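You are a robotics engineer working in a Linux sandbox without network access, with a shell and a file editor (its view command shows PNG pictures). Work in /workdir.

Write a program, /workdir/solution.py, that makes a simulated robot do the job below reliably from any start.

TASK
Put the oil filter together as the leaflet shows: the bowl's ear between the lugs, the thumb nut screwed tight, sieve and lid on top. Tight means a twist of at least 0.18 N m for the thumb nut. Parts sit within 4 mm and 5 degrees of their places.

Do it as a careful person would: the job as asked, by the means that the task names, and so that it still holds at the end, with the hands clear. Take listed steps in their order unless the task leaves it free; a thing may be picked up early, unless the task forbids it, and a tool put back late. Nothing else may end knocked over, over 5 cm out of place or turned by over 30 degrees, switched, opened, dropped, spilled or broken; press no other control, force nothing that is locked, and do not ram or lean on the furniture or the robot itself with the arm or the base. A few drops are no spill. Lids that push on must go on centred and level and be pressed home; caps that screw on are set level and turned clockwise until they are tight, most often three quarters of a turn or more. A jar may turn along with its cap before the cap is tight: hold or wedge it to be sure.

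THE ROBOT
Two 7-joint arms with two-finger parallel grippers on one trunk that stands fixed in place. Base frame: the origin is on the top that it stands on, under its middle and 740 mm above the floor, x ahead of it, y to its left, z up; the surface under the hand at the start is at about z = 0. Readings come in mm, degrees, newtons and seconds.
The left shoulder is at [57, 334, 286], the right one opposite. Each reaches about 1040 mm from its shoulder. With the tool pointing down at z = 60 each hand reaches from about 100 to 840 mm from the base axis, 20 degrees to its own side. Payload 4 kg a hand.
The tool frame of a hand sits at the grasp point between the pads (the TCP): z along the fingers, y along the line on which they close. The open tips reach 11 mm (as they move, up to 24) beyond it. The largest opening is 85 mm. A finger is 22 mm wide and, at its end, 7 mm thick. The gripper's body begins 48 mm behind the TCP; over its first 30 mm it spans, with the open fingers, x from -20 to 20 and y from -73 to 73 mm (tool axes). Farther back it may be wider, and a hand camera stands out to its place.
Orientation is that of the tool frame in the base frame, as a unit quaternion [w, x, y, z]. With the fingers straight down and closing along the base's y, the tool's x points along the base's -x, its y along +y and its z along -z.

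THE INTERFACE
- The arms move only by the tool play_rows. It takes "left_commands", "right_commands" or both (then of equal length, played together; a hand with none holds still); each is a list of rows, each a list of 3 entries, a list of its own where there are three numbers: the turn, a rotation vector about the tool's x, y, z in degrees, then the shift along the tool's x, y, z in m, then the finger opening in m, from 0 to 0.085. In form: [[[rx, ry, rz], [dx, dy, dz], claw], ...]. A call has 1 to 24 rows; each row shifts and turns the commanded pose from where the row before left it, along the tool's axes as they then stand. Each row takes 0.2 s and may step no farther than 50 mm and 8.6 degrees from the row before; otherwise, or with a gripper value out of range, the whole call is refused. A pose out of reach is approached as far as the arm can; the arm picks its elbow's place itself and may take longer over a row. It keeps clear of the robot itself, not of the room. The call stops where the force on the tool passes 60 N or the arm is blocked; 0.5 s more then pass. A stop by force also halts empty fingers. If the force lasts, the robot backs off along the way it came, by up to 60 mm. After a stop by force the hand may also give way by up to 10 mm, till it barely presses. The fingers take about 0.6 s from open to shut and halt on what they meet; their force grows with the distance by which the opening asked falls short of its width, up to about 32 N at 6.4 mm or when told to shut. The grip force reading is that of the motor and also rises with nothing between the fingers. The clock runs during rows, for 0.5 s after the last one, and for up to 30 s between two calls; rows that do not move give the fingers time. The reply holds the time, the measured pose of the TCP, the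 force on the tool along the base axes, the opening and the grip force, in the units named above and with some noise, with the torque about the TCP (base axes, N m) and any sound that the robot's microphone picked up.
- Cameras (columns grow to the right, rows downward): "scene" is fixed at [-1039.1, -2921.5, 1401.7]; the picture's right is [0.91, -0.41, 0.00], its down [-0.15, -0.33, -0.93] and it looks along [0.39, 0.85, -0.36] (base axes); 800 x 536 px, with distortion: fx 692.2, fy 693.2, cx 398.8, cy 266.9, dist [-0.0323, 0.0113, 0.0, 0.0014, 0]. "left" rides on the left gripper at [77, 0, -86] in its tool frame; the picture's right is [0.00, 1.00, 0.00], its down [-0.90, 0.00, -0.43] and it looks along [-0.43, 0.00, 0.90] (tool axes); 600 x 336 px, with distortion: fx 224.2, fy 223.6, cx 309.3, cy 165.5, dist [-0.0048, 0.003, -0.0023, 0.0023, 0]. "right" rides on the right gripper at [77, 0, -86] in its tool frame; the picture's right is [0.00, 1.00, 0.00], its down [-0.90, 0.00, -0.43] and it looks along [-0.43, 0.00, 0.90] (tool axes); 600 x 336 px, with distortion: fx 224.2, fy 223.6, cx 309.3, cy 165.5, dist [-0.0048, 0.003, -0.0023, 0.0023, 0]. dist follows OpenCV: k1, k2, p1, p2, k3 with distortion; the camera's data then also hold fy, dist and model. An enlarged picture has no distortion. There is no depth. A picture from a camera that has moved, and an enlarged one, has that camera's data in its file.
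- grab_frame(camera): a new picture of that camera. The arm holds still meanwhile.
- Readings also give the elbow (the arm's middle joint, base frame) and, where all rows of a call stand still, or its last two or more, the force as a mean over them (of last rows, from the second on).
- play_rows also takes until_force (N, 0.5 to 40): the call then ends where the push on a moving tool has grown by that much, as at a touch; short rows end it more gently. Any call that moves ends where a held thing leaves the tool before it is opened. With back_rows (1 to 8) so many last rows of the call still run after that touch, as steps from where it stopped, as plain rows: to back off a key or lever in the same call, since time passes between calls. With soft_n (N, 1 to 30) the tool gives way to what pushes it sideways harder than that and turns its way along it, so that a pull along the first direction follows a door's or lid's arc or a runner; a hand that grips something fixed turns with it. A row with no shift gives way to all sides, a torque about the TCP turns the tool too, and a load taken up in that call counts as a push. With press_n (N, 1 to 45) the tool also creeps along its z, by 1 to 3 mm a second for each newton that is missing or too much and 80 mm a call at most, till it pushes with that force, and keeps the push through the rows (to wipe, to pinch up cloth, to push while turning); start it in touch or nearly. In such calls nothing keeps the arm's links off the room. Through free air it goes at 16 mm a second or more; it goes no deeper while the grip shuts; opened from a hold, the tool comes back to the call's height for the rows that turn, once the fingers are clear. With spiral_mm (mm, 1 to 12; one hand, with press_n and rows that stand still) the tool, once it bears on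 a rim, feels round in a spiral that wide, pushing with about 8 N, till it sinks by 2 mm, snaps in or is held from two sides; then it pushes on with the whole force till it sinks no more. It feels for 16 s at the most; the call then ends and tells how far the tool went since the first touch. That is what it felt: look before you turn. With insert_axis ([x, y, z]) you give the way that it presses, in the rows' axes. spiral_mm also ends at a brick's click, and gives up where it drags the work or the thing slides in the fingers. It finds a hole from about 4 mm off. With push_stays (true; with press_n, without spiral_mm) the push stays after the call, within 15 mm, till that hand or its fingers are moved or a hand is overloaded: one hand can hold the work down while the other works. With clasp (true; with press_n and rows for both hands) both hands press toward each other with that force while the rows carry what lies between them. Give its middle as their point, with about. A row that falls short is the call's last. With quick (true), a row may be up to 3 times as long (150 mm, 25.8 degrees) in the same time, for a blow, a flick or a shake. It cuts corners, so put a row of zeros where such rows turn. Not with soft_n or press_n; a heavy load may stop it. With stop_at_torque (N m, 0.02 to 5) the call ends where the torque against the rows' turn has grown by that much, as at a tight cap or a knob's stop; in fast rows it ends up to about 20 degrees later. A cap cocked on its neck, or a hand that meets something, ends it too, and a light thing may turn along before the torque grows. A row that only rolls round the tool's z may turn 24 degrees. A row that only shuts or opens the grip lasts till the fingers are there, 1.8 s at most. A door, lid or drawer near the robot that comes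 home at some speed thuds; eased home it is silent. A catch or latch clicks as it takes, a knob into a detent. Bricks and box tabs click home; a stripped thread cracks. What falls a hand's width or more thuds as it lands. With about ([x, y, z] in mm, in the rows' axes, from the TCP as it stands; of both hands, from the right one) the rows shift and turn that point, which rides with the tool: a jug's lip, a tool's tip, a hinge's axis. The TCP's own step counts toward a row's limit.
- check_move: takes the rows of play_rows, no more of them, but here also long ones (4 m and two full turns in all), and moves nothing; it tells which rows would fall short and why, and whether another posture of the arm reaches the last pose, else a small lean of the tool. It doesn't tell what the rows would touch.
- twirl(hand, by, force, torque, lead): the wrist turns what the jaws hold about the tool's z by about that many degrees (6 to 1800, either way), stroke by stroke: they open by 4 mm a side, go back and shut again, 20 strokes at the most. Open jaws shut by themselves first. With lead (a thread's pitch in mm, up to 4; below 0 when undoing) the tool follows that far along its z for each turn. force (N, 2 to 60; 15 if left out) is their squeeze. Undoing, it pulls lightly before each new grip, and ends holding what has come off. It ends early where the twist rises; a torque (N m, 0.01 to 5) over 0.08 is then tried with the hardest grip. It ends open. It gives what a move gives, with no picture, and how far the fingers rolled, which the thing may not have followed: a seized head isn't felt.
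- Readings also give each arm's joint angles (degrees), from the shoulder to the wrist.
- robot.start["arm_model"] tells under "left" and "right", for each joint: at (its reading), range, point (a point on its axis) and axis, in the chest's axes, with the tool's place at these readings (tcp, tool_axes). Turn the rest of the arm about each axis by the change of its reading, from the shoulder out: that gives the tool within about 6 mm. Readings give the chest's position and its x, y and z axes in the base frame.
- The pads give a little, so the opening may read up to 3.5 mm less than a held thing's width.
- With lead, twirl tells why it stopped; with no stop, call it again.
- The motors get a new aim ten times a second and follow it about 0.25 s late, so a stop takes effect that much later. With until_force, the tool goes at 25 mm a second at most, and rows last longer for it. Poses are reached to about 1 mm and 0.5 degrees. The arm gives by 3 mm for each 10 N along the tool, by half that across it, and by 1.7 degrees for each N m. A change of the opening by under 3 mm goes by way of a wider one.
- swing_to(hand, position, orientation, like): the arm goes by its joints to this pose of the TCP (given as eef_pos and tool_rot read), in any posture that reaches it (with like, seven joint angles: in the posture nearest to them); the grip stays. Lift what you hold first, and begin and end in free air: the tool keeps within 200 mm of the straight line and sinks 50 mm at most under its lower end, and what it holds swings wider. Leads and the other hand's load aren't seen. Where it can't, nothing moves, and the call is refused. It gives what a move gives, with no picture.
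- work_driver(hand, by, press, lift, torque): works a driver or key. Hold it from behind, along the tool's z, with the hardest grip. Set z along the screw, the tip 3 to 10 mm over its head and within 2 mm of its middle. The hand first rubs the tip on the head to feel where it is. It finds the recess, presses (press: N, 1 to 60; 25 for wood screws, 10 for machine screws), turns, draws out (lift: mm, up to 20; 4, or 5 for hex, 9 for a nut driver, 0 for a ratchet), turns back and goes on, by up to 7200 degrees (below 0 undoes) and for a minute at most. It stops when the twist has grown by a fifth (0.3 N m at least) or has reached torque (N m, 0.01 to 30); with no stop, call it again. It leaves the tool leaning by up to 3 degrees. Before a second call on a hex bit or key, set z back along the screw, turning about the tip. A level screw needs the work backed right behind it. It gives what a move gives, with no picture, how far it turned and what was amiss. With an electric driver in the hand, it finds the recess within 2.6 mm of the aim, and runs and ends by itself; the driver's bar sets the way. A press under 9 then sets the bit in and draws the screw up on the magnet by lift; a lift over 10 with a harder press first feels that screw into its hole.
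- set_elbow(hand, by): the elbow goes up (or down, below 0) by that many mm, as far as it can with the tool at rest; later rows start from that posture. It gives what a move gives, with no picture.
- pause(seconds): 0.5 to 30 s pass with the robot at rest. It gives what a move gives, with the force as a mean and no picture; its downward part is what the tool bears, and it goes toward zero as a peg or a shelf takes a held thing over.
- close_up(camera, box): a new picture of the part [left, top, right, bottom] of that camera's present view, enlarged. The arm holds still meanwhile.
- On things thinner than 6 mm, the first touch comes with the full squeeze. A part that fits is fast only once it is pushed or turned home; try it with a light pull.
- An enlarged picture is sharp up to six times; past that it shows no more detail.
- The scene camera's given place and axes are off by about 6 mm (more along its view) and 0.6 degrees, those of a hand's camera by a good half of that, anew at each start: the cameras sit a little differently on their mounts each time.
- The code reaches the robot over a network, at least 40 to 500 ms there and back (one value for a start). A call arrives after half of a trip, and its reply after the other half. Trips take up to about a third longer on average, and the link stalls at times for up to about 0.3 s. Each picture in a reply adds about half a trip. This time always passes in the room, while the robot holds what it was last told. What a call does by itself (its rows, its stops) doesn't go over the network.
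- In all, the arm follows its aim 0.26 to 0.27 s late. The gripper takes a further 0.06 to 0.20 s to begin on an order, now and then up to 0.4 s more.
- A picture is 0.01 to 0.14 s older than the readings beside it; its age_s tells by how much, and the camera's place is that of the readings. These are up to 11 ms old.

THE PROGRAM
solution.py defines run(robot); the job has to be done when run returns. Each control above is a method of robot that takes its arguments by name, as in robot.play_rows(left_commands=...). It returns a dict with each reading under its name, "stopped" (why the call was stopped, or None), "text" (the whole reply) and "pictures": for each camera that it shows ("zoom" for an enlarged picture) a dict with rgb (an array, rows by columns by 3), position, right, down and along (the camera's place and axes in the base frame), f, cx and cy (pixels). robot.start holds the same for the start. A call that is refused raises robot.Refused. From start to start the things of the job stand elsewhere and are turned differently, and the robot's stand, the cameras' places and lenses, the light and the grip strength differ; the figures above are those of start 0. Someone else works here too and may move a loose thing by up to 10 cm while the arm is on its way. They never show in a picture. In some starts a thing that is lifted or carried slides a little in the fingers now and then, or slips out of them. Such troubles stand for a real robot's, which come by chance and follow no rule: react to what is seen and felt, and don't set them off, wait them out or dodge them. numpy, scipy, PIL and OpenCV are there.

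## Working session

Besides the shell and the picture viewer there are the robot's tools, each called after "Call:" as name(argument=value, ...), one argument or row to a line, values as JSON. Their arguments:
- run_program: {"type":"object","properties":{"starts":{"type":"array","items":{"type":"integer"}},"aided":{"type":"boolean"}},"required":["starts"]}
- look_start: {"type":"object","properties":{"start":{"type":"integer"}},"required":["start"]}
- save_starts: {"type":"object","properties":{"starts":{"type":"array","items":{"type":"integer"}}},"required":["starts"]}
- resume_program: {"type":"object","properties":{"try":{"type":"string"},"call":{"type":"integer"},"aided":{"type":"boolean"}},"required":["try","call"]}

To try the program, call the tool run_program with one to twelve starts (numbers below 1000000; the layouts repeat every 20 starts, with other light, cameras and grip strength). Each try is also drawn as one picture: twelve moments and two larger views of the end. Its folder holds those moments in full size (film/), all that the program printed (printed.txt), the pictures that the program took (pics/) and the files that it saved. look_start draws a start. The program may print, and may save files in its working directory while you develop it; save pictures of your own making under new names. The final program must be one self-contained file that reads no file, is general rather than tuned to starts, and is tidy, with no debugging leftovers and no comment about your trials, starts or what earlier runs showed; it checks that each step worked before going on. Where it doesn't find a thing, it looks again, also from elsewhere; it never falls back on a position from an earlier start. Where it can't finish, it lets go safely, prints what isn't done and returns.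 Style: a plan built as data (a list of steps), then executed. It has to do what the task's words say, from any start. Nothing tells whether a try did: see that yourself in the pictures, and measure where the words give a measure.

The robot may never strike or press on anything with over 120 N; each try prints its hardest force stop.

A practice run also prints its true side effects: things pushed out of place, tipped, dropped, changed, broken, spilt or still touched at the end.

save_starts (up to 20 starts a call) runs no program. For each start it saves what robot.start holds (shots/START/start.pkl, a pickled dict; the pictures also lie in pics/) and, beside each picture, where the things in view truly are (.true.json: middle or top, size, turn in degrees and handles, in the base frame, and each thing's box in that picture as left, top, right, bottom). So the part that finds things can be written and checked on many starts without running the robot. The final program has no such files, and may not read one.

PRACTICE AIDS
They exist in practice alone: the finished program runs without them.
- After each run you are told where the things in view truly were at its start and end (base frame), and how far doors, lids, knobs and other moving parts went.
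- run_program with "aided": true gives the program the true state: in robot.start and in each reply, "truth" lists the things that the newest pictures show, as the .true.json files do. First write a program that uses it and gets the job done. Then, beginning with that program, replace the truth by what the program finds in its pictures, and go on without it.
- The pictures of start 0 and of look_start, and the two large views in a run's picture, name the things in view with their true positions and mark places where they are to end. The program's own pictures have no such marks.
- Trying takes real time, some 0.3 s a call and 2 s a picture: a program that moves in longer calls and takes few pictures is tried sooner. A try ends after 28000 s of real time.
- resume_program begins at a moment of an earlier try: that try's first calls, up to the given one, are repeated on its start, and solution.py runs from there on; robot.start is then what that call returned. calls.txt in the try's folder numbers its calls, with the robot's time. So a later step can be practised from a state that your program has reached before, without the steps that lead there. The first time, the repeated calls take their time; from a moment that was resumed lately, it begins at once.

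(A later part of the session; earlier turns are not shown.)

```bash
cd /workdir && cat src/a_base.py src/b_parts.py
```

```text
"""Assemble the oil filter as its leaflet shows.

Lengths are in mm, angles in degrees, forces in N, all in the base frame.
A part's own frame has its origin in the middle of its underside, z along its
axis and x toward its ear or handle.
"""
from contextlib import suppress
from dataclasses import astuple, dataclass
from itertools import product

import cv2
import numpy as np
from scipy.spatial.transform import Rotation

# ------------------------------------------------------------------ geometry

UP = np.array([0.0, 0.0, 1.0])


def turn(vector):
    """Rotation matrix of a rotation vector."""
    return cv2.Rodrigues(np.radians(np.asarray(vector, float)))[0]


def turn_vector(matrix):
    return Rotation.from_matrix(matrix).as_rotvec(degrees=True)


def unit(vector):
    return np.asarray(vector, float) / max(np.linalg.norm(vector), 1e-12)


def cross(a, b):
    return np.array([a[1] * b[2] - a[2] * b[1], a[2] * b[0] - a[0] * b[2], a[0] * b[1] - a[1] * b[0]])


def angle_between(a, b):
    return np.degrees(np.arctan2(np.linalg.norm(cross(a, b)), np.dot(a, b)))


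def align(a, b):
    """The shortest rotation that takes direction a to direction b."""
    return turn(unit(cross(a, b)) * angle_between(a, b))


def level(degrees):
    """The horizontal direction with this bearing."""
    return np.array([np.cos(np.radians(degrees)), np.sin(np.radians(degrees)), 0.0])


def bearing(vector):
    return np.degrees(np.arctan2(vector[1], vector[0]))


def wrap(degrees):
    return (degrees + 180.0) % 360.0 - 180.0


def gap(a, b):
    """Horizontal distance."""
    return float(np.hypot(a[0] - b[0], a[1] - b[1]))


class Pose:
    def __init__(self, at, axes=None):
        self.at = np.array(at, float)
        self.axes = np.eye(3) if axes is None else axes

    def __matmul__(self, other):
        return Pose(self.place(other.at), self.axes @ other.axes)

    def place(self, points):
        return np.asarray(points, float) @ self.axes.T + self.at

    def local(self, points):
        return (np.asarray(points, float) - self.at) @ self.axes

    def inverse(self):
        return Pose(-self.at @ self.axes, self.axes.T)

    def shifted(self, shift):
        return Pose(self.at + shift, self.axes)

    def raised(self, height):
        return self.shifted(UP * height)

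    def spun(self, degrees):
        return Pose(self.at, self.axes @ turn([0, 0, degrees]))

    def levelled(self, height):
        """Set upright, about the point at this height on the axis."""
        return Pose(self.place([0, 0, height]) - UP * height, align(self.axis, UP) @ self.axes)

    @property
    def axis(self):
        return self.axes[:, 2]

    @property
    def tilt(self):
        return angle_between(self.axis, UP)

    @property
    def spin(self):
        return bearing(self.axes[:, 0])


def hanging(heading, lean=0.0):
    """Tool axes: fingers down, camera toward `heading`, the tips leant toward the camera's side."""
    return turn([0, 0, heading]) @ np.diag([1.0, -1.0, -1.0]) @ turn([0, lean, 0])


# --------------------------------------------------------------------- parts

def ring(radius, z, gate=(0, 0, 0), flutes=0.0, count=None):
    """Edge samples of a circle: point, tangent and gate.

    A gate (side, radius, z) hides a sample unless its line of sight passes
    inside (side -1) or outside (side 1) that circle.
    """
    count = count or int(np.clip(2 * radius, 24, 96))
    angle = np.linspace(0, 2 * np.pi, count, endpoint=False)
    reach = radius + flutes * np.cos(12 * angle)
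    points = np.stack([reach * np.cos(angle), reach * np.sin(angle), np.full(count, z)], 1)
    along = np.roll(points, -1, 0) - np.roll(points, 1, 0)
    return np.hstack([points, along / np.linalg.norm(along, axis=1)[:, None], np.tile(gate, (count, 1))])


def holes(count, distance, radius, z, gate):
    """Edge samples of a circle of holes."""
    hole = ring(radius, z, gate, count=6)
    return np.vstack([hole + np.r_[distance * level(360 * k / count), np.zeros(6)] for k in range(count)])


def lines(gate, *segments, step=1.0):
    """Edge samples of straight segments and of their mirror images in y."""
    rows = []
    for start, end in np.array(segments, float):
        count = int(np.linalg.norm(end - start) / step) + 1
        for mirror in ([1, 1, 1], [1, -1, 1]):
            rows.append(np.hstack([np.linspace(start, end, count) * mirror,
                                   np.tile(unit(end - start) * mirror, (count, 1)), np.tile(gate, (count, 1))]))
    return np.vstack(rows)


def drum_edges(part, sight, step):
    """Edge samples of a small part, counted from its middle, as they show toward any direction."""
    across = unit(cross(UP, sight))
    rows = [ring(radius, z, count=int(2 * np.pi * radius / step) + 2)
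            for radius, *ends in (*part.drums, (5.0, 0, part.height)) for z in ends]
    rows += [np.r_[side * radius * across + z * UP, UP, 0, 0, 0]
             for radius, low, high in part.drums for z in np.arange(low + 2, high - 1, step) for side in (-1, 1)]
    edges = np.vstack(rows)
    rays = edges[:, None, :3] + np.arange(1, 40)[:, None] * unit(sight)
    radial, z = np.hypot(rays[..., 0], rays[..., 1]), rays[..., 2]
    inside = [(radial < radius - 0.3) & (low + 0.2 < z) & (z < high - 0.2) for radius, low, high in part.drums]
    return edges[~np.any(inside, axis=(0, 2))] - np.r_[part.height / 2 * UP, np.zeros(6)]


@dataclass(frozen=True)
class Paint:
    """Bounds on a surface's look, beside the rest of the picture."""
    shade: tuple = (0, 9)
    redness: tuple = (-6, 6)
    grain: tuple = (0, 9)


@dataclass(frozen=True, eq=False)
class Part:
    name: str
    radius: float
    height: float
    edges: tuple              # what shows from above, the outline first
    face: tuple               # radius and height at which the paint shows
    paint: Paint = Paint()
    period: float = 0.0       # the turn after which the edges repeat; 0 if they are all round
    marker: object = None     # edges of the ear or handle, which tell how it is turned
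    horns: tuple = ()         # what stands out along x: (x, radius, top)
    grip_width: float = 0.0   # what the fingers close on
    grip_z: float = 0.0       # height of the fingertips over the underside
    grip_radius: float = 0.0  # above 0: held by its wall, this far from the axis
    tubes: tuple = ()         # the room it takes up, if not solid: (inner radius, outer radius, top)
    drums: tuple = ()         # a small part's body, the widest piece first: (radius, bottom, top)
    busy: tuple = (0, 1)      # how densely edges lie on its face, in contrast to the part below it


TEAL, STEEL = Paint(redness=(-60, -6)), Paint(redness=(-6, 30))
SOLID = -99.0  # as an inner radius
POT = Part("oil pot", 66, 100, (ring(65.8, 99.4), ring(63.2, 99.9), ring(63, 4, (-1, 62.5, 100), count=32)),
           (48, 100), TEAL,
           marker=lines((1, 64, 100), [(72, 14.5, 111), (80, 14.5, 111)], [(72, 8.9, 111), (80, 8.9, 111)],
                        [(84, 5.5, 90), (103, 5.5, 90)]),
           horns=((74, 17, 112), (100, 14, 97), (-79, 14, 105)), tubes=((63, 66, 100),))
BOWL = Part("strainer bowl", 66, 82,
            (ring(61.9, 82), ring(59, 82), ring(59, 47.5, (-1, 58, 82)), ring(30, 30, (-1, 58, 82))), (48, 82), STEEL,
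            marker=lines((1, 63, 82), [(68, 8, 57), (93, 8, 57)], [(94, 1, 57), (94, 7, 57)]),
            horns=((72, 11, 58), (86, 11, 58)), grip_width=3, grip_z=64, grip_radius=60.5,
            tubes=((59, 62, 82), (52, 62, 45), (45, 62, 41), (38, 62, 37), (30, 62, 32), (SOLID, 4, 60)))
FELT = Part("felt disc", 28.4, 8, (ring(28.4, 7.6), ring(5.25, 8.2)), (23, 8), Paint(shade=(0.7, 9), grain=(0, 0.08)),
            grip_width=56, grip_z=1.5, drums=((28.4, 0, 8),), busy=(0, 0.19))
CARTRIDGE = Part("charcoal cartridge", 27.5, 22,
                 (ring(27.4, 21.9), ring(5.25, 22.2), ring(27.4, 0.8, (1, 28.5, 22))), (18, 22), Paint(shade=(0, 0.6)),
                 grip_width=54, grip_z=9, drums=((27.4, 0, 22),), busy=(0, 0.07))
PLATE = Part("pressure plate", 28.3, 13,
             (ring(28.1, 1.6, (1, 11, 13)), ring(4.75, 12.7), ring(9.8, 12.7), holes(16, 22.9, 2.15, 2, (1, 11, 13))),
             (23, 2), Paint(shade=(0.35, 9), grain=(0.02, 9)), period=22.5, grip_width=20, grip_z=3.5,
             drums=((28.1, 0, 2), (9.8, 2, 13)), busy=(0.14, 1))
NUT = Part("thumb nut", 16, 18,
           (ring(15.25, 17.6, (-1, 18, 28), 0.72, 72), ring(4.25, 18.1), ring(14.75, 18.1, (1, 17.5, 28), 0.72, 72),
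            ring(15.15, 5.5, (1, 17, 18), 0.72, 72)),
           (10, 18), Paint(redness=(14, 99)), period=30, grip_width=31, grip_z=4,
           drums=((15.3, 5.5, 18), (9, 0, 5.5)), busy=(0, 0.12))
SIEVE = Part("crumb sieve", 63.5, 26,
             (ring(54.8, 26), ring(63.45, 14.5, (1, 58.5, 26)), ring(57.5, 26), ring(54.9, 2.2, (-1, 54, 26))),
             (35, 26), STEEL, grip_width=3, grip_z=15.5, grip_radius=56.2)
LID = Part("oil pot lid", 60, 37, (ring(60, 9, (1, 15, 36)), ring(13.4, 35.8)), (42, 15), TEAL,
           grip_width=27, grip_z=24, tubes=((SOLID, 60, 16), (SOLID, 14, 37)))
PARTS = (LID, POT, BOWL, SIEVE, NUT, CARTRIDGE, FELT, PLATE)  # the plainest to see first

# The leaflet leans back on its stand. Its frame lies at the middle of its foot, with x toward its back.
LEAFLET_HALF_WIDTH, LEAFLET_DEPTH, LEAFLET_HEIGHT, LEAFLET_SLOPE = 210.0, 196.0, 265.0, np.sqrt(3)
LEAFLET_EDGES = lines((0, 0, 0), [(4, 0, 6.5), (4, 210, 6.5)], [(4, 210, 6.5), (130, 210, 225)],
                      [(51, 0, 88), (51, 200, 88)], [(95, 0, 164), (95, 200, 164)], [(8, 0, 13), (130, 0, 225)],
                      [(51, 100.5, 88), (130, 100.5, 225)], step=10)
```

```bash
cd /workdir && cat src/c_view.py
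```

```text
# -------------------------------------------------------------------- vision

CAMERA_ON_TOOL = Pose([77, 0, -86], turn([0, -25.5, 0]) @ turn([0, 0, 90]))


def tip_reach(opening):
    """How far the fingertips stand beyond the TCP at this opening."""
    return float(np.interp(opening, [0, 20, 30, 42, 55, 70, 85], [24.2, 24.2, 23.6, 22.3, 20.0, 16.2, 10.9]))


def box_corners(xs, ys, zs):
    return np.array([(x, y, z) for x in xs for y in ys for z in zs], float)


def finger_boxes(opening):
    """Both fingers' pads, backs and knuckles, as bounds along the tool's axes."""
    tip, half = tip_reach(opening), opening / 2
    return [((-x, x), (side * half, side * (half + thickness)), (tip - start, tip - end))
            for side in (-1, 1) for x, thickness, start, end in ((11, 7.5, 0, 39), (8, 14.5, 5, 42), (15, 34, 41, 56))]


class View:
    """A hand camera's picture. `mount` (shift and turn) corrects the camera's given pose."""

    def __init__(self, picture, mount, opening):
        self.rgb = np.ascontiguousarray(picture["rgb"], np.uint8)
        self.lab = cv2.cvtColor(self.rgb.astype(np.float32) / 255, cv2.COLOR_RGB2Lab)
        self.smooth = cv2.GaussianBlur(self.lab, (0, 0), 0.7)
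        self.sharp = edge_directions(self.smooth, 0.8)
        self.focal = np.array([picture["f"], picture.get("fy", picture["f"])], float)
        self.centre = np.array([picture["cx"], picture["cy"]], float)
        self.dist = np.array(picture.get("dist", np.zeros(5)), float)
        axes = np.array([picture[name] for name in ("right", "down", "along")], float).T
        self.given = Pose(picture["position"], Rotation.from_matrix(axes).as_matrix())
        self.tool = self.given @ CAMERA_ON_TOOL.inverse()
        self.remount(mount)
        self.free = np.zeros(self.rgb.shape[:2], np.uint8)
        self.free[3:-3, 3:-3] = 1
        self.hide_fingers(opening)
        self.typical = np.median(self.lab[self.free > 0], axis=0)

    def remount(self, mount):
        self.camera = self.given @ Pose(mount[:3], turn(mount[3:]))

    def project(self, points):
        local = self.camera.local(points)
        depth = np.maximum(local[..., 2], 1.0)
        x, y = np.clip(local[..., 0] / depth, -4, 4), np.clip(local[..., 1] / depth, -4, 4)
        if self.dist.any():
            k1, k2, p1, p2, k3 = self.dist
            r2 = np.minimum(x * x + y * y, 4.0)
            gain = 1 + r2 * (k1 + r2 * (k2 + r2 * k3))
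            x, y = (x * gain + 2 * p1 * x * y + p2 * (r2 + 2 * x * x),
                    y * gain + 2 * p2 * x * y + p1 * (r2 + 2 * y * y))
        return np.stack([x, y], -1) * self.focal + self.centre

    def scale(self, point):
        """Pixels for each mm at this point."""
        return self.focal[0] / max(self.camera.local(point)[2], 20.0)

    @staticmethod
    def read(image, pixels):
        pixels = np.asarray(pixels, np.float32)
        count = pixels.size // 2
        grid = np.resize(pixels, (count // 1024 + 1, min(count, 1024), 2))
        values = cv2.remap(image, grid, None, cv2.INTER_LINEAR).reshape((-1,) + image.shape[2:])
        return values[:count].reshape(pixels.shape[:-1] + image.shape[2:])

    def sees(self, pixels):
        return self.read(self.free, pixels) > 0

    def hide(self, points):
        """Mask what lies behind the convex body with these corners."""
        cv2.fillConvexPoly(self.free, cv2.convexHull(np.round(self.project(points)).astype(np.int32)), 0)
        self.layers = {}

    def hide_part(self, part, pose):
        self.hide(pose.place(np.vstack([ring(part.radius + 1, z)[:, :3] for z in (0, part.height)])))

    def hide_edges(self, part, pose):
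        """Mask the rings of a part, and leave what lies between them."""
        for edge in part.edges[:3] if part.drums else part.edges:
            line = np.round(self.project(pose.place(edge[:, :3]))).astype(np.int32)
            cv2.polylines(self.free, [line], True, 0, int(2 * self.scale(pose.at)) + 2)
        self.layers = {}

    def hide_fingers(self, opening):
        for box in finger_boxes(opening):
            self.hide(self.tool.place(box_corners(*[(min(span) - 1.5, max(span) + 1.5) for span in box])))
        for side in (-1, 1):
            knuckle = box_corners((-20, 20), side * (opening / 2 + np.array([1, 36])), [tip_reach(opening) - 46])
            self.hide(self.tool.place(np.vstack([knuckle, box_corners((-20, 20), (side * 5, side * 75), [-75])])))
        self.hide(self.tool.place(box_corners((-21, 21), (-24, 24), (-47, -75))))

    def directions(self, blur):
        """Edge strength (0 to 1) times the cosine and sine of twice the edge's direction."""
        if blur not in self.layers:
            self.layers[blur] = cv2.GaussianBlur(self.sharp * self.free[..., None], (0, 0), blur)
        return self.layers[blur]


def edge_directions(lab, faint):
    """Only sharp edges count, so shadows and highlights mostly drop out."""
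    gx = cv2.Scharr(lab, cv2.CV_32F, 1, 0) / 32
    gy = cv2.Scharr(lab, cv2.CV_32F, 0, 1) / 32
    power = (gx * gx + gy * gy).sum(2) + 1e-6
    slope = np.sqrt(power)
    ridge = np.maximum(slope - cv2.morphologyEx(slope, cv2.MORPH_OPEN, np.ones((5, 5), np.uint8)), 0) ** 2
    strength = ridge / (cv2.dilate(ridge, np.ones((3, 3), np.uint8)) + faint ** 2)
    return np.dstack([(gx * gx - gy * gy).sum(2), (2 * gx * gy).sum(2)]) * (strength / power)[..., None]


def unhidden(view, edges, pose):
    """Which edge samples the part itself leaves in sight."""
    eye = pose.local(view.camera.at)
    points, side, radius, z = edges[:, :3], edges[:, 6], edges[:, 7], edges[:, 8]
    share = (z - points[:, 2]) / np.maximum(eye[2] - points[:, 2], 1.0)
    crossing = points[:, :2] + share[:, None] * (eye[:2] - points[:, :2])
    return side * (np.linalg.norm(crossing, axis=1) - radius) >= 0


def spread_out(points, at, axes):
    """The points as each of many poses places them."""
    return at[:, None] + points @ axes.transpose(0, 2, 1)


def edge_scores(view, edges, at, axes, blur):
    """How well each of many poses lays the edges on the picture's edges."""
    points = spread_out(edges[:, :3], at, axes)
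    pixels = view.project(points)
    along = view.project(points + edges[:, 3:6] @ axes.transpose(0, 2, 1)) - pixels
    dx, dy = along[..., 0], along[..., 1]
    found = view.read(view.directions(blur), pixels)
    return ((found[..., 0] * (dy * dy - dx * dx) - found[..., 1] * 2 * dx * dy) / (dx * dx + dy * dy + 1e-9)).mean(1)


def trace(view, edges, pose, reach):
    """The picture's nearest edge, within `reach` pixels, for each sample in sight."""
    pixels = view.project(pose.place(edges[:, :3]))
    along = view.project(pose.place(edges[:, :3] + edges[:, 3:6])) - pixels
    along /= np.linalg.norm(along, axis=1)[:, None] + 1e-9
    normal = along[:, ::-1] * [-1, 1]
    steps = np.arange(-reach - 0.75, reach + 0.76, 0.25)
    line = pixels[:, None] + steps[None, :, None] * normal[:, None]
    profile = sum(view.read(view.smooth, line + k * along[:, None]) for k in (-1.5, 0, 1.5)) / 3
    slope = np.linalg.norm(profile[:, 4:] - profile[:, :-4], axis=2)
    offsets = steps[3:-3]
    peak = (slope[:, 1:-1] >= slope[:, :-2]) & (slope[:, 1:-1] > slope[:, 2:])
    best = np.argmax(peak * np.sqrt(slope[:, 1:-1]) * (1 - 0.6 * (offsets / (reach + 0.1)) ** 2), 1)
    row = np.arange(len(edges))
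    before, top, after = slope[row, best], slope[row, best + 1], slope[row, best + 2]
    offset = offsets[best] + 0.125 * np.clip((after - before) / np.maximum(2 * top - before - after, 1e-6), -1, 1)
    in_sight = view.sees(pixels) & unhidden(view, edges, pose)
    return pixels + offset[:, None] * normal, normal, in_sight, in_sight & peak[row, best] & (top > 1.0)


@dataclass
class Fit:
    pose: Pose
    support: float  # share of the edges in sight that the picture confirms
    seen: float     # share of the edges in sight


def descend(misses, start, tolerance, rounds=4):
    """Robust least squares, tied weakly to zero. `misses` takes a stack of parameter vectors."""
    best, probes = start, np.vstack([np.zeros(len(start)), 1e-3 * np.eye(len(start))])
    for _ in range(rounds):
        values = misses(best + probes)
        slopes = (values[1:] - values[0]) / 1e-3
        weighted = slopes / (tolerance ** 2 + values[0] ** 2)
        best = best - np.linalg.solve(weighted @ slopes.T + 0.5 * np.eye(len(best)), weighted @ values[0] + 0.5 * best)
    return best


def fit_edges(view, edges, guess, spread, frame=np.eye(3)):
    """Fit a part's pose. `spread` holds the doubt in the guess: three shifts and three turns in `frame`."""
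    spread = np.array(spread, float)
    free = spread > 0
    pivot = guess.place([0, 0, edges[:, 2].max()])
    scale = view.scale(pivot)

    def posed(changes):
        full = np.zeros((len(changes), 6))
        full[:, free] = changes * spread[free]
        spins = Rotation.from_rotvec(full[:, 3:] @ frame.T, degrees=True).as_matrix()
        return pivot + full[:, :3] @ frame.T + spins @ (guess.at - pivot), spins @ guess.axes

    def pose_of(change):
        at, axes = posed(change[None])
        return Pose(at[0], axes[0])

    def settle(change):
        """Pull the edges onto the traced ones."""
        for reach in (1.5, 1.0, 0.7, 0.6):
            found, normal, in_sight, hit = trace(view, edges, pose_of(change), max(reach * scale, 1.5))

            def misses(changes):
                return ((view.project(spread_out(edges[hit, :3], *posed(changes))) - found[hit]) * normal[hit]).sum(2)

            change = descend(misses, change, max(0.15 * scale, 0.3))
        close = np.exp(-(misses(change[None])[0] / max(0.35 * scale, 0.7)) ** 4).sum()
        seen = in_sight.sum()
        return close - 0.5 * change @ change, Fit(pose_of(change), close / max(seen, 1), seen / len(facing_us))

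    facing_us = edges[unhidden(view, edges, guess)]
    sparse = facing_us[::1 + len(facing_us) // 160]
    if len(sparse) < 8:
        return Fit(guess, 0.0, 0.0)
    # Several islands of a random search narrow down on the best poses, on ever sharper edges.
    random = np.random.default_rng(0)
    islands = random.normal(size=(5, 1000, free.sum())) * np.linspace(0.6, 1.4, 5)[:, None, None]
    for blur in (1.5, 1.2, 1.0, 0.8, 0.6, 0.5, 0.4, 0.3):
        changes = islands.reshape(-1, free.sum())
        scores = edge_scores(view, sparse, *posed(changes), max(round(blur * scale * 2) / 2, 0.5))
        order = np.argsort(-(scores * (1 - 0.01 * (changes ** 2).sum(1))).reshape(5, -1), axis=1)
        best = np.take_along_axis(islands, order[:, :16, None], axis=1)
        first, second, third = (best[:, random.integers(16, size=200)] for _ in range(3))
        islands = np.hstack([best, first + 0.6 * (second - third) + random.normal(size=first.shape) * 0.04])
    return max((settle(change) for change in best[:, 0]), key=lambda result: result[0])[1]


def fit_part(view, part, guess, spread, frame=np.eye(3)):
    """`spread` holds three shifts and two tilts."""
    return fit_edges(view, np.vstack(part.edges), guess, [*spread, part.period / 2], frame)


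def fit_spin(view, part, pose, within=180.0):
    """Turn the pose about its axis till the ear or handle lies on the picture's."""
    spins = np.arange(-within, within, 0.2)
    poses = [pose.spun(spin) for spin in spins]
    scores = edge_scores(view, part.marker, np.array([p.at for p in poses]), np.array([p.axes for p in poses]),
                         max(round(view.scale(pose.at) * 0.8) / 2, 0.5))
    best = poses[int(np.argmax(scores))]
    return fit_edges(view, part.marker, best, [0, 0, 0, 0, 0, 0.3], best.axes)


def fit_any_way(views, part, middles):
    """The pose of a small part that lies any way up with its middle near one of these points, or None."""
    def scores(at, axes, blur, step):
        joint_score, middle = 1.0, at.mean(0)
        for view in views:
            edges = drum_edges(part, (view.camera.at - middle) @ axes[0], step)
            pixels = max(round(blur * view.scale(middle) * 2) / 2, 0.5)
            found = np.maximum(edge_scores(view, edges, at, axes, pixels) * (pixels + 0.5), 0)
            joint_score *= (found + 0.03) * np.sqrt(len(edges) * step / part.radius)
        return joint_score ** (1 / len(views))

    guesses, fits, random = [], [], np.random.default_rng(0)
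    for tilt in np.arange(7.5, 180 if len(part.drums) > 1 else 90, 15):
        for heading in np.linspace(0, 360, int(24 * np.sin(np.radians(tilt))) + 1, endpoint=False):
            axes = turn(tilt * level(heading))
            found = scores(middles, axes[None], 2.0, part.radius / 2.5)
            guesses.append((found.max(), Pose(middles[np.argmax(found)], axes)))
    for _, pose in sorted(guesses, key=lambda guess: -guess[0])[:16]:
        for blur in (2.0, 1.5, 1.2, 1.0, 0.8, 0.6, 0.5, 0.4, 0.3, 0.3):
            steps = random.normal(size=(150, 6)) * blur * [0.7, 0.7, 1.2, *[60 / part.radius] * 3]
            steps[0] = 0
            at, axes = pose.at + steps[:, :3], Rotation.from_rotvec(steps[:, 3:], degrees=True).as_matrix() @ pose.axes
            found = scores(at, axes, blur, 2.5)
            pose = Pose(at[np.argmax(found)], axes[np.argmax(found)])
        fits.append((found.max(), pose))
    score, pose = max(fits, key=lambda fit: fit[0])
    return pose @ Pose(-part.height / 2 * UP) if score > 0.6 else None


def fit_mount(sightings, rim):
    """The camera's mount that best explains one ring, seen in several (view, pose) pairs, and the worst view's miss."""
    doubt = np.array([4, 4, 4, 0.5, 0.5, 0.5, 10, 10, 10, 3, 3, 0.003])
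    middle = np.mean([pose.at for _, pose in sightings], 0)
    traces = [(view, *trace(view, rim, pose, 2.0)) for view, pose in sightings]

    def misses_by_view(change):
        mount, shift, tilt, growth = np.split(change * doubt, [6, 9, 11])
        points = Pose(middle + shift, turn([*tilt, 0])).place(rim[:, :3] * (1 + growth))
        for view, found, normal, _, hit in traces:
            view.remount(mount)
            yield ((view.project(points) - found) * normal).sum(1)[hit]

    change = np.zeros(len(doubt))
    for tolerance in (3.0, 1.0, 0.4):
        change = descend(lambda changes: np.array([np.concatenate(list(misses_by_view(c))) for c in changes]),
                         change, tolerance, rounds=6)
    return (change * doubt)[:6], max(np.median(np.abs(miss)) for miss in misses_by_view(change))


def painted_as(view, part, at, axes):
    """Which of many poses lie on the part's paint."""
    pixels = view.project(spread_out(ring(*part.face, count=14)[:, :3], at, axes))
    lab, free = view.read(view.smooth, pixels), view.sees(pixels)
    share = free / np.maximum(free.sum(1, keepdims=True), 1)
    light, red = (lab[..., 0] * share).sum(1), (lab[..., 1] * share).sum(1)
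    grain = (np.abs(lab[..., 0] - np.roll(lab[..., 0], 1, 1)) * share * np.roll(free, 1, 1)).sum(1) / (light + 1)
    looks = (light / view.typical[0], red - view.typical[1], grain)
    return (free.mean(1) > 0.45) & np.all([(low <= look) & (look <= high)
                                          for look, (low, high) in zip(looks, astuple(part.paint))], axis=0)


def table_grid(step, z):
    return np.mgrid[30:760:step, -560:800:step, z:z + 1].reshape(3, -1).T.astype(float)


def likely_places(view, part, z=4.0):
    """Places where the part may stand in this picture, with their scores, the best first."""
    step = 2.0 if part is NUT else 3.0
    edges = np.vstack([edge[::len(edge) // count] for edge, count in zip(part.edges, (28, 8))])
    blur = max(round(2 * 0.7 * step * view.focal[0] / (view.camera.at[2] - part.height)) / 2, 1.0)
    grid = table_grid(step, z)
    grid = grid[view.sees(view.project(grid + UP * part.face[1]))]
    places, scores = [], []
    for at in np.array_split(grid, len(grid) // 8000 + 1):
        at = at[painted_as(view, part, at, np.eye(3)[None])] if len(at) else at
        if len(at):
            places.append(at)
            scores.append(edge_scores(view, edges, at, np.eye(3)[None], blur) * (blur + 0.5))
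    found = []
    if places:
        places, scores = np.vstack(places), np.concatenate(scores)
        while len(found) < 3 and scores.max() > 0:
            best = np.argmax(scores)
            found.append((Pose(places[best]), scores[best]))
            scores = np.where(np.linalg.norm(places - places[best], axis=1) < part.radius, 0, scores)
    return found


def fit_leaflet(view):
    """The leaflet's pose, or None."""
    def best_of(at, spins, edges, blur):
        axes = Rotation.from_rotvec(np.outer(spins, UP), degrees=True).as_matrix()
        scores = edge_scores(view, edges, at, axes, blur)
        return Pose(at[np.argmax(scores)], axes[np.argmax(scores)]), scores.max()

    grid = table_grid(8.0, 0.0)
    grid = grid[(grid[:, 0] > 300) & (np.abs(grid[:, 1] - 150) < 350)]
    steps = np.random.default_rng(0).normal(size=(1000, 4)) * [4, 4, 0, 2]
    fits = []
    for spin in range(-12, 13, 6):
        rough = best_of(grid, np.full(len(grid), spin), LEAFLET_EDGES[::3], 2.5)[0]
        fits.append(best_of(rough.at + steps[:, :3], spin + steps[:, 3], LEAFLET_EDGES, 1.0))
    pose, score = max(fits, key=lambda fit: fit[1])
    return pose if score > 0.15 else None


def edge_density(view, points):
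    pixels = view.project(points)
    return np.where(view.sees(pixels), np.linalg.norm(view.read(view.sharp, pixels), axis=1), 0.03).mean()


def clutter(view, part, grasp):
    """How much of the ground on which the fingers come down and close shows edges."""
    half = part.grip_width / 2
    zone = np.mgrid[-12:12.1:1, half + 3:half + 16:1, :1].reshape(3, -1).T
    return edge_density(view, grasp.place(np.vstack([zone, -zone]) + (tip_reach(part.grip_width) + part.grip_z) * UP))


def shows_face(view, part, pose):
    """Whether the picture shows a small part's face at this pose, rather than the part below it."""
    face = np.vstack([ring(share * part.radius, part.face[1], count=60)[:, :3] for share in np.linspace(0.4, 0.85, 14)])
    return part.busy[0] <= edge_density(view, pose.place(face)) <= part.busy[1]
```

```bash
cd /workdir && cat src/d_arm.py src/e_room.py
```

```text
# ---------------------------------------------------------------------- arms

UPPER_ARM, FOREARM, HAND = 420.9, 314.3, 309.5
NEAREST, FARTHEST = 252.0, 728.0  # from the shoulder to the wrist
WIDEST_ROLL = 158.0
SHOULDERS = {"left": np.array([60.0, 330.0, 286.0]), "right": np.array([60.0, -330.0, 286.0])}
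HAND_BOXES = (((-20, 20), (-73, 73), (-48, -78)), ((-40, 40), (-42, 42), (-78, -310)),
              ((40, 100), (-24, 24), (-76, -118)), ((-56, -30), (-25, 25), (-75, -120)),
              ((0, 82), (-45, 45), (-132, -178)))
STILL = (np.zeros(3), np.zeros(3))
SHORT = "it fell short"


class Hitch(Exception):
    """A step went wrong and is to be tried again."""


def hand_points(opening):
    """Points that fill the hand, in the tool frame."""
    return np.vstack([box_corners(*[np.linspace(a, b, int(abs(b - a) / step) + 2) for a, b in box])
                      for boxes, step in ((finger_boxes(opening), 12), (HAND_BOXES, 28)) for box in boxes])


def facing(point, distance, heading, lean, aside=0.0, up=0.0):
    """The tool pose from which the camera sees the point, at these angles off its axis."""
    axes = hanging(heading, lean)
    sight = distance * unit([np.tan(np.radians(aside)), -np.tan(np.radians(up)), 1])
    return Pose(point - axes @ CAMERA_ON_TOOL.place(sight), axes)


class Arm:
    """One arm with its gripper and camera."""

    def __init__(self, robot, side, readings, room):
        self.robot, self.side, self.readings, self.room = robot, side, readings, room
        self.sign = 1 if side == "left" else -1
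        self.shoulder = SHOULDERS[side]
        self.lens = robot.start["pictures"][side]
        self.rest = Pose([230, 600 * self.sign, 380], hanging(60 * self.sign))
        self.mount = np.zeros(6)  # of the camera, see View
        self.bias = np.zeros(3)   # of the position reading, which is less exact than the camera's
        self.opening = 85.0
        self.load = None          # the part in the fingers
        self.hold = None          # its pose in the tool frame
        self.balked_at = []       # poses that it failed to reach

    def reading(self, name):
        return np.array(self.readings[f"{self.side}_{name}"], float)

    @property
    def pose(self):
        return Pose(self.reading("eef_pos") + self.bias,
                    Rotation.from_quat(np.roll(self.reading("tool_rot"), -1)).as_matrix())

    @property
    def width(self):
        return float(self.reading("width"))

    def call(self, name, **arguments):
        try:
            reply = getattr(self.robot, name)(**arguments)
        except self.robot.Refused as refusal:
            raise Hitch(f"{name} was refused: {refusal}") from None
        self.readings.update(reply)
        return reply

    def outline(self):
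        """Points of the hand and its load, in the tool frame."""
        points = [hand_points(self.width)]
        if self.load:
            points += [self.hold.place(ring(radius, z, count=24)[:, :3])
                       for radius, z in [(self.load.radius, 0), (self.load.radius / 2, 0), (self.load.radius, 20)]]
            points += [self.hold.place([[x + radius, 0, top - 5]]) for x, radius, top in self.load.horns]
        return np.vstack(points)

    def outward(self, point):
        return bearing(point - self.shoulder)

    def roll(self, pose):
        """The camera's heading, counted from the direction in which the arm reaches out."""
        upright = align(pose.axis, -UP) @ pose.axes
        return wrap(bearing(upright[:, 0]) - self.outward(pose.at))

    def elbow(self, wrist):
        """The elbow's highest place for this place of the wrist."""
        span, out = np.linalg.norm(wrist - self.shoulder), unit(wrist - self.shoulder)
        along = np.clip((UPPER_ARM ** 2 - FOREARM ** 2 + span ** 2) / (2 * span), 0, UPPER_ARM)
        return self.shoulder + along * out + np.sqrt(UPPER_ARM ** 2 - along ** 2) * unit(UP - out[2] * out)

    def strain(self, pose):
        """0 for an easy pose, more near the joints' stops, infinite beyond them."""
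        wrist = pose.place([0, 0, -HAND])
        span = np.linalg.norm(wrist - self.shoulder)
        if not NEAREST < span < FARTHEST or gap(wrist, self.shoulder) < 90:
            return np.inf
        forearm = unit(wrist - self.elbow(wrist))
        hinge = cross(forearm, pose.axis)
        bend = angle_between(forearm, pose.axis)
        twist = angle_between(hinge, cross(UP, wrist - self.shoulder))
        roll = max(angle_between(hinge, -pose.axes[:, 1]), abs(self.roll(pose)))
        if not 6 < bend < 112 or twist > 100 or roll > WIDEST_ROLL:
            return np.inf
        return (max(290 - span, span - 700, 0) / 20 + max(20 - bend, bend - 100, 0) / 10
                + max(twist - 30, 0) / 40 + max(roll - 120, 0) / 40
                + sum(2 + 2 * (angle_between(pose.axes[:, 0], other.axes[:, 0]) < 40)
                      for other in self.balked_at if np.linalg.norm(pose.at - other.at) < 110))

    def course(self, goal):
        """Poses on the way to the goal, round the robot's posts; the wrist never rolls through its stop."""
        start = self.pose
        last_joint = -self.sign * self.reading("joint angles")[6]
        first_roll, last_roll = last_joint + wrap(self.roll(start) - last_joint), self.roll(goal)
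        first_lean, last_lean = (turn_vector(align(-UP, pose.axis)) for pose in (start, goal))
        turning = (abs(last_roll - first_roll + wrap(self.outward(goal.at) - self.outward(start.at)))
                   + np.linalg.norm(last_lean - first_lean))
        poses = []
        for share in np.linspace(0, 1, int(max(gap(start.at, goal.at) / 28, turning / 7.5)) + 2):
            at = start.at + share * (goal.at - start.at)
            for post, berth in ((np.zeros(3), 230.0), *((shoulder, 270.0) for shoulder in SHOULDERS.values())):
                berth = min(berth, gap(start.at, post) + 600 * share, gap(goal.at, post) + 600 * (1 - share))
                at[0] = max(at[0], post[0] + np.sqrt(max(berth ** 2 - (at[1] - post[1]) ** 2, 0)))
            poses.append(Pose(at, turn(first_lean + share * (last_lean - first_lean))
                              @ hanging(self.outward(at) + first_roll + share * (last_roll - first_roll))))
        return poses

    def play(self, rows, **options):
        """Play (turn, shift) rows; returns why the call was stopped, or None."""
        commands = [[np.asarray(spin, float).tolist(), (np.asarray(shift) / 1000).tolist(), self.opening / 1000]
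                    for spin, shift in rows]
        stopped = self.call("play_rows", **{f"{self.side}_commands": commands}, **options)["stopped"]
        if self.load and self.width < 0.5 * self.load.grip_width:
            lost, self.load = self.load, None
            self.room.note_fall(lost, self.pose @ self.hold)
            raise Hitch(f"the {lost.name} has left the fingers")
        return stopped

    def follow(self, goals, step=35.0, **options):
        """Go straight from pose to pose; returns why the hand stopped short, or None."""
        poses = [self.pose]
        for goal in goals:
            start = poses[-1]
            change = start.inverse() @ goal
            spin = turn_vector(change.axes)
            count = int(max(np.linalg.norm(change.at) / step, np.linalg.norm(spin) / 8.4)) + 1
            poses += [start @ Pose(share * change.at, turn(share * spin)) for share in np.arange(1, count + 1) / count]
        for first in range(0, len(poses) - 1, 24):
            stretch = poses[first:first + 25]
            changes = [a.inverse() @ b for a, b in zip(stretch, stretch[1:])]
            stopped = self.play([(turn_vector(change.axes), change.at) for change in changes], **options)
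            miss = stretch[-1].inverse() @ self.pose
            if stopped or np.linalg.norm(miss.at) > 8 or np.linalg.norm(turn_vector(miss.axes)) > 3:
                if not stopped and not options and np.linalg.norm(self.reading("wrist_force")) > 10:
                    self.play([(-turn_vector(change.axes), change.inverse().at) for change in changes[::-1]])
                    return "it met something and went back"
                return stopped or SHORT
        return None

    def move(self, *goals, step=35.0):
        stopped = self.follow(goals, step)
        if stopped == SHORT and np.linalg.norm(self.pose.at - goals[-1].at) < 20:  # a push had left the arm bent
            stopped = self.follow(goals[-1:], step)
        if stopped:
            self.balked_at.append(goals[-1])
            raise Hitch(f"the {self.side} hand was held up: {stopped}")

    def feel(self, goal, step=2.0, force=5.0):
        """Go gently to the goal or to the first touch; returns whether something was touched."""
        return bool(self.follow([goal], step, until_force=force))

    def grip(self, opening):
        if opening != self.opening:
            self.opening = float(opening)
            self.play([STILL])

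    def release(self, opening):
        self.load = None
        self.grip(opening)

    def lift_elbow(self):
        if np.linalg.norm(self.reading("elbow") - self.elbow(self.pose.place([0, 0, -HAND]))) > 90:
            self.call("set_elbow", hand=self.side, by=300)

    @property
    def wound_up(self):
        """Whether the joints that turn the links about themselves have drifted toward their stops."""
        return np.any(np.abs(self.reading("joint angles")[[0, 2, 4]]) > [110, 90, 90])

    def unwind(self):
        """Take the plainest posture for the pose at rest."""
        easy = [-self.sign * self.outward(self.rest.at), 1, 0, 94, 0, 87, -self.sign * self.roll(self.rest)]
        self.call("swing_to", hand=self.side, position=self.rest.at.tolist(), like=np.round(easy, 1).tolist(),
                  orientation=np.roll(Rotation.from_matrix(self.rest.axes).as_quat(), 1).tolist())

    def look(self, point=None, radius=0.0):
        """A picture, enlarged to show this radius round a point if one is given."""
        if point is None:
            picture = self.call("grab_frame", camera=self.side)["pictures"][self.side]
        else:
            lens = self.lens
            size = np.array(lens["rgb"].shape[1::-1], float)
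            local = (self.pose @ CAMERA_ON_TOOL).local(point)
            depth = max(local[2], 20.0)
            span = 2 * lens["f"] * radius * np.linalg.norm(local) / depth ** 2
            half = size / 2 * np.clip(span / size[1], 1 / 5, 1)
            middle = np.clip([lens["cx"], lens["cy"]] + lens["f"] * local[:2] / depth, half, size - half)
            box = np.round(np.r_[middle - half, middle + half]).astype(int).tolist()
            picture = self.call("close_up", camera=self.side, box=box)["pictures"]["zoom"]
        view = View(picture, self.mount, self.width)
        self.bias = view.tool.at - self.reading("eef_pos")
        return view


# ---------------------------------------------------------------------- room

# The robot's own posts and the bracket on its mast: x, y, inner radius, outer radius, top.
POSTS = ((60, 330, SOLID, 55, 420), (60, -330, SOLID, 55, 420), (0, 0, SOLID, 47, 420), (35, 0, SOLID, 36, 110))
WALL = 212.0  # behind the leaflet's foot


def tube_distance(points, tubes):
    x, y, inner, outer, top = np.array(tubes, float).T
    radial = np.hypot(points[:, :1] - x, points[:, 1:2] - y)
    return np.maximum(np.maximum(radial - outer, inner - radial), points[:, 2:] - top).min()


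def round_posts(poses, outline):
    """The course, bent forward where the outline would pass close to the posts."""
    first, last = (tube_distance(pose.place(outline), POSTS) for pose in (poses[0], poses[-1]))
    bent = []
    for index, pose in enumerate(poses):
        berth = min(30, first + 6 * index, last + 6 * (len(poses) - 1 - index))
        while tube_distance(pose.place(outline), POSTS) < berth:
            pose = pose.shifted([5, 0, 0])
        bent.append(pose)
    return bent


class Room:
    """What is known to stand where."""

    def __init__(self):
        self.places = {}    # part: pose
        self.homes = {}     # part: its last pose on the table
        self.pile = [POT]   # what is put together so far
        self.leaflet = None

    def put(self, part, pose):
        """Note a part's pose. The pile moves as one."""
        if part in self.pile and part in self.places:
            before = self.places[part]
            spin = pose.spin - before.spin if part.marker is not None else 0
            for other in self.pile:
                self.places[other] = self.places[other].shifted((pose.at - before.at) * [1, 1, 0]).spun(spin)
        self.places[part] = pose
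        if pose.at[2] < 14 and pose.tilt < 15:
            self.homes[part] = pose

    def add_to_pile(self, part):
        self.pile.append(part)
        if part.radius > 40:
            for other in self.pile:
                self.places[other] = Pose([*self.places[part].at[:2], self.places[other].at[2]], self.places[other].axes)

    def note_fall(self, part, pose):
        """A part that left the fingers at this pose is taken to lie straight below."""
        top = max(self.places[other].at[2] + other.height for other in self.pile)
        on_pile = part.radius > 40 and gap(pose.at, self.places[POT].at) < 90
        self.places[part] = Pose([*pose.at[:2], top - (56 if part is BOWL else 8) if on_pile else 4.0],
                                 turn([0, 0, pose.spin]))

    def columns(self, skip=(), leeway=0.0):
        """All parts as upright tubes (x, y, inner radius, outer radius, top); the pile gets more room by `leeway`."""
        rows = []
        for part, pose in self.places.items():
            if part not in skip:
                bottom = pose.at[2] + part.radius * np.sin(np.radians(pose.tilt))
                for inner, outer, top in part.tubes or [(SOLID, part.radius, part.height)]:
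                    span = (SOLID, outer + leeway) if leeway and part in self.pile else (inner, outer)
                    rows.append((*pose.at[:2], *span, bottom + top))
                rows += [(*pose.place([x, 0, 0])[:2], SOLID, radius, pose.at[2] + top) for x, radius, top in part.horns]
        return rows

    def distance(self, points, columns, wall=True):
        """How far the points keep from these columns and from the leaflet."""
        nearest = tube_distance(points, columns) if columns else np.inf
        if self.leaflet is None:
            return min(nearest, points[:, 2].min() - LEAFLET_HEIGHT)
        x, y, z = self.leaflet.local(points).T
        outside = np.max([np.abs(y) - LEAFLET_HALF_WIDTH, -x, x - LEAFLET_DEPTH, z - LEAFLET_HEIGHT,
                          (z - LEAFLET_SLOPE * x) / 2], axis=0)
        return min(nearest, outside.min(), WALL - x.max() if wall else np.inf)

    def crowding(self, points, skip=(), ample=15.0):
        """0 with ample room round the points, more with less, infinite where they would touch."""
        distance = self.distance(points, self.columns(skip) + list(POSTS))
        return 3 * max(1 - distance / ample, 0) ** 2 if distance > 1 else np.inf

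    def headway(self, points, load):
        """By how much the points must be raised to pass over everything.

        A load is kept low, except near the pile, which may not be where it was last seen.
        """
        columns = self.columns([load], leeway=100.0)
        lift = max((60 if load else 130) - points[:, 2].min(), 0)
        while self.distance(points + UP * lift, columns, wall=False) < 20:
            lift += 8
        return lift

    def mask(self, view, skip=()):
        """Hide the leaflet and the known parts in a picture."""
        if self.leaflet is not None:
            width = (-LEAFLET_HALF_WIDTH - 2, LEAFLET_HALF_WIDTH + 2)
            view.hide(self.leaflet.place(np.vstack([
                box_corners([0], width, [0]), box_corners([LEAFLET_HEIGHT / LEAFLET_SLOPE], width, [LEAFLET_HEIGHT])])))
        for part, pose in self.places.items():
            if part not in skip:
                view.hide_part(part, pose)
```

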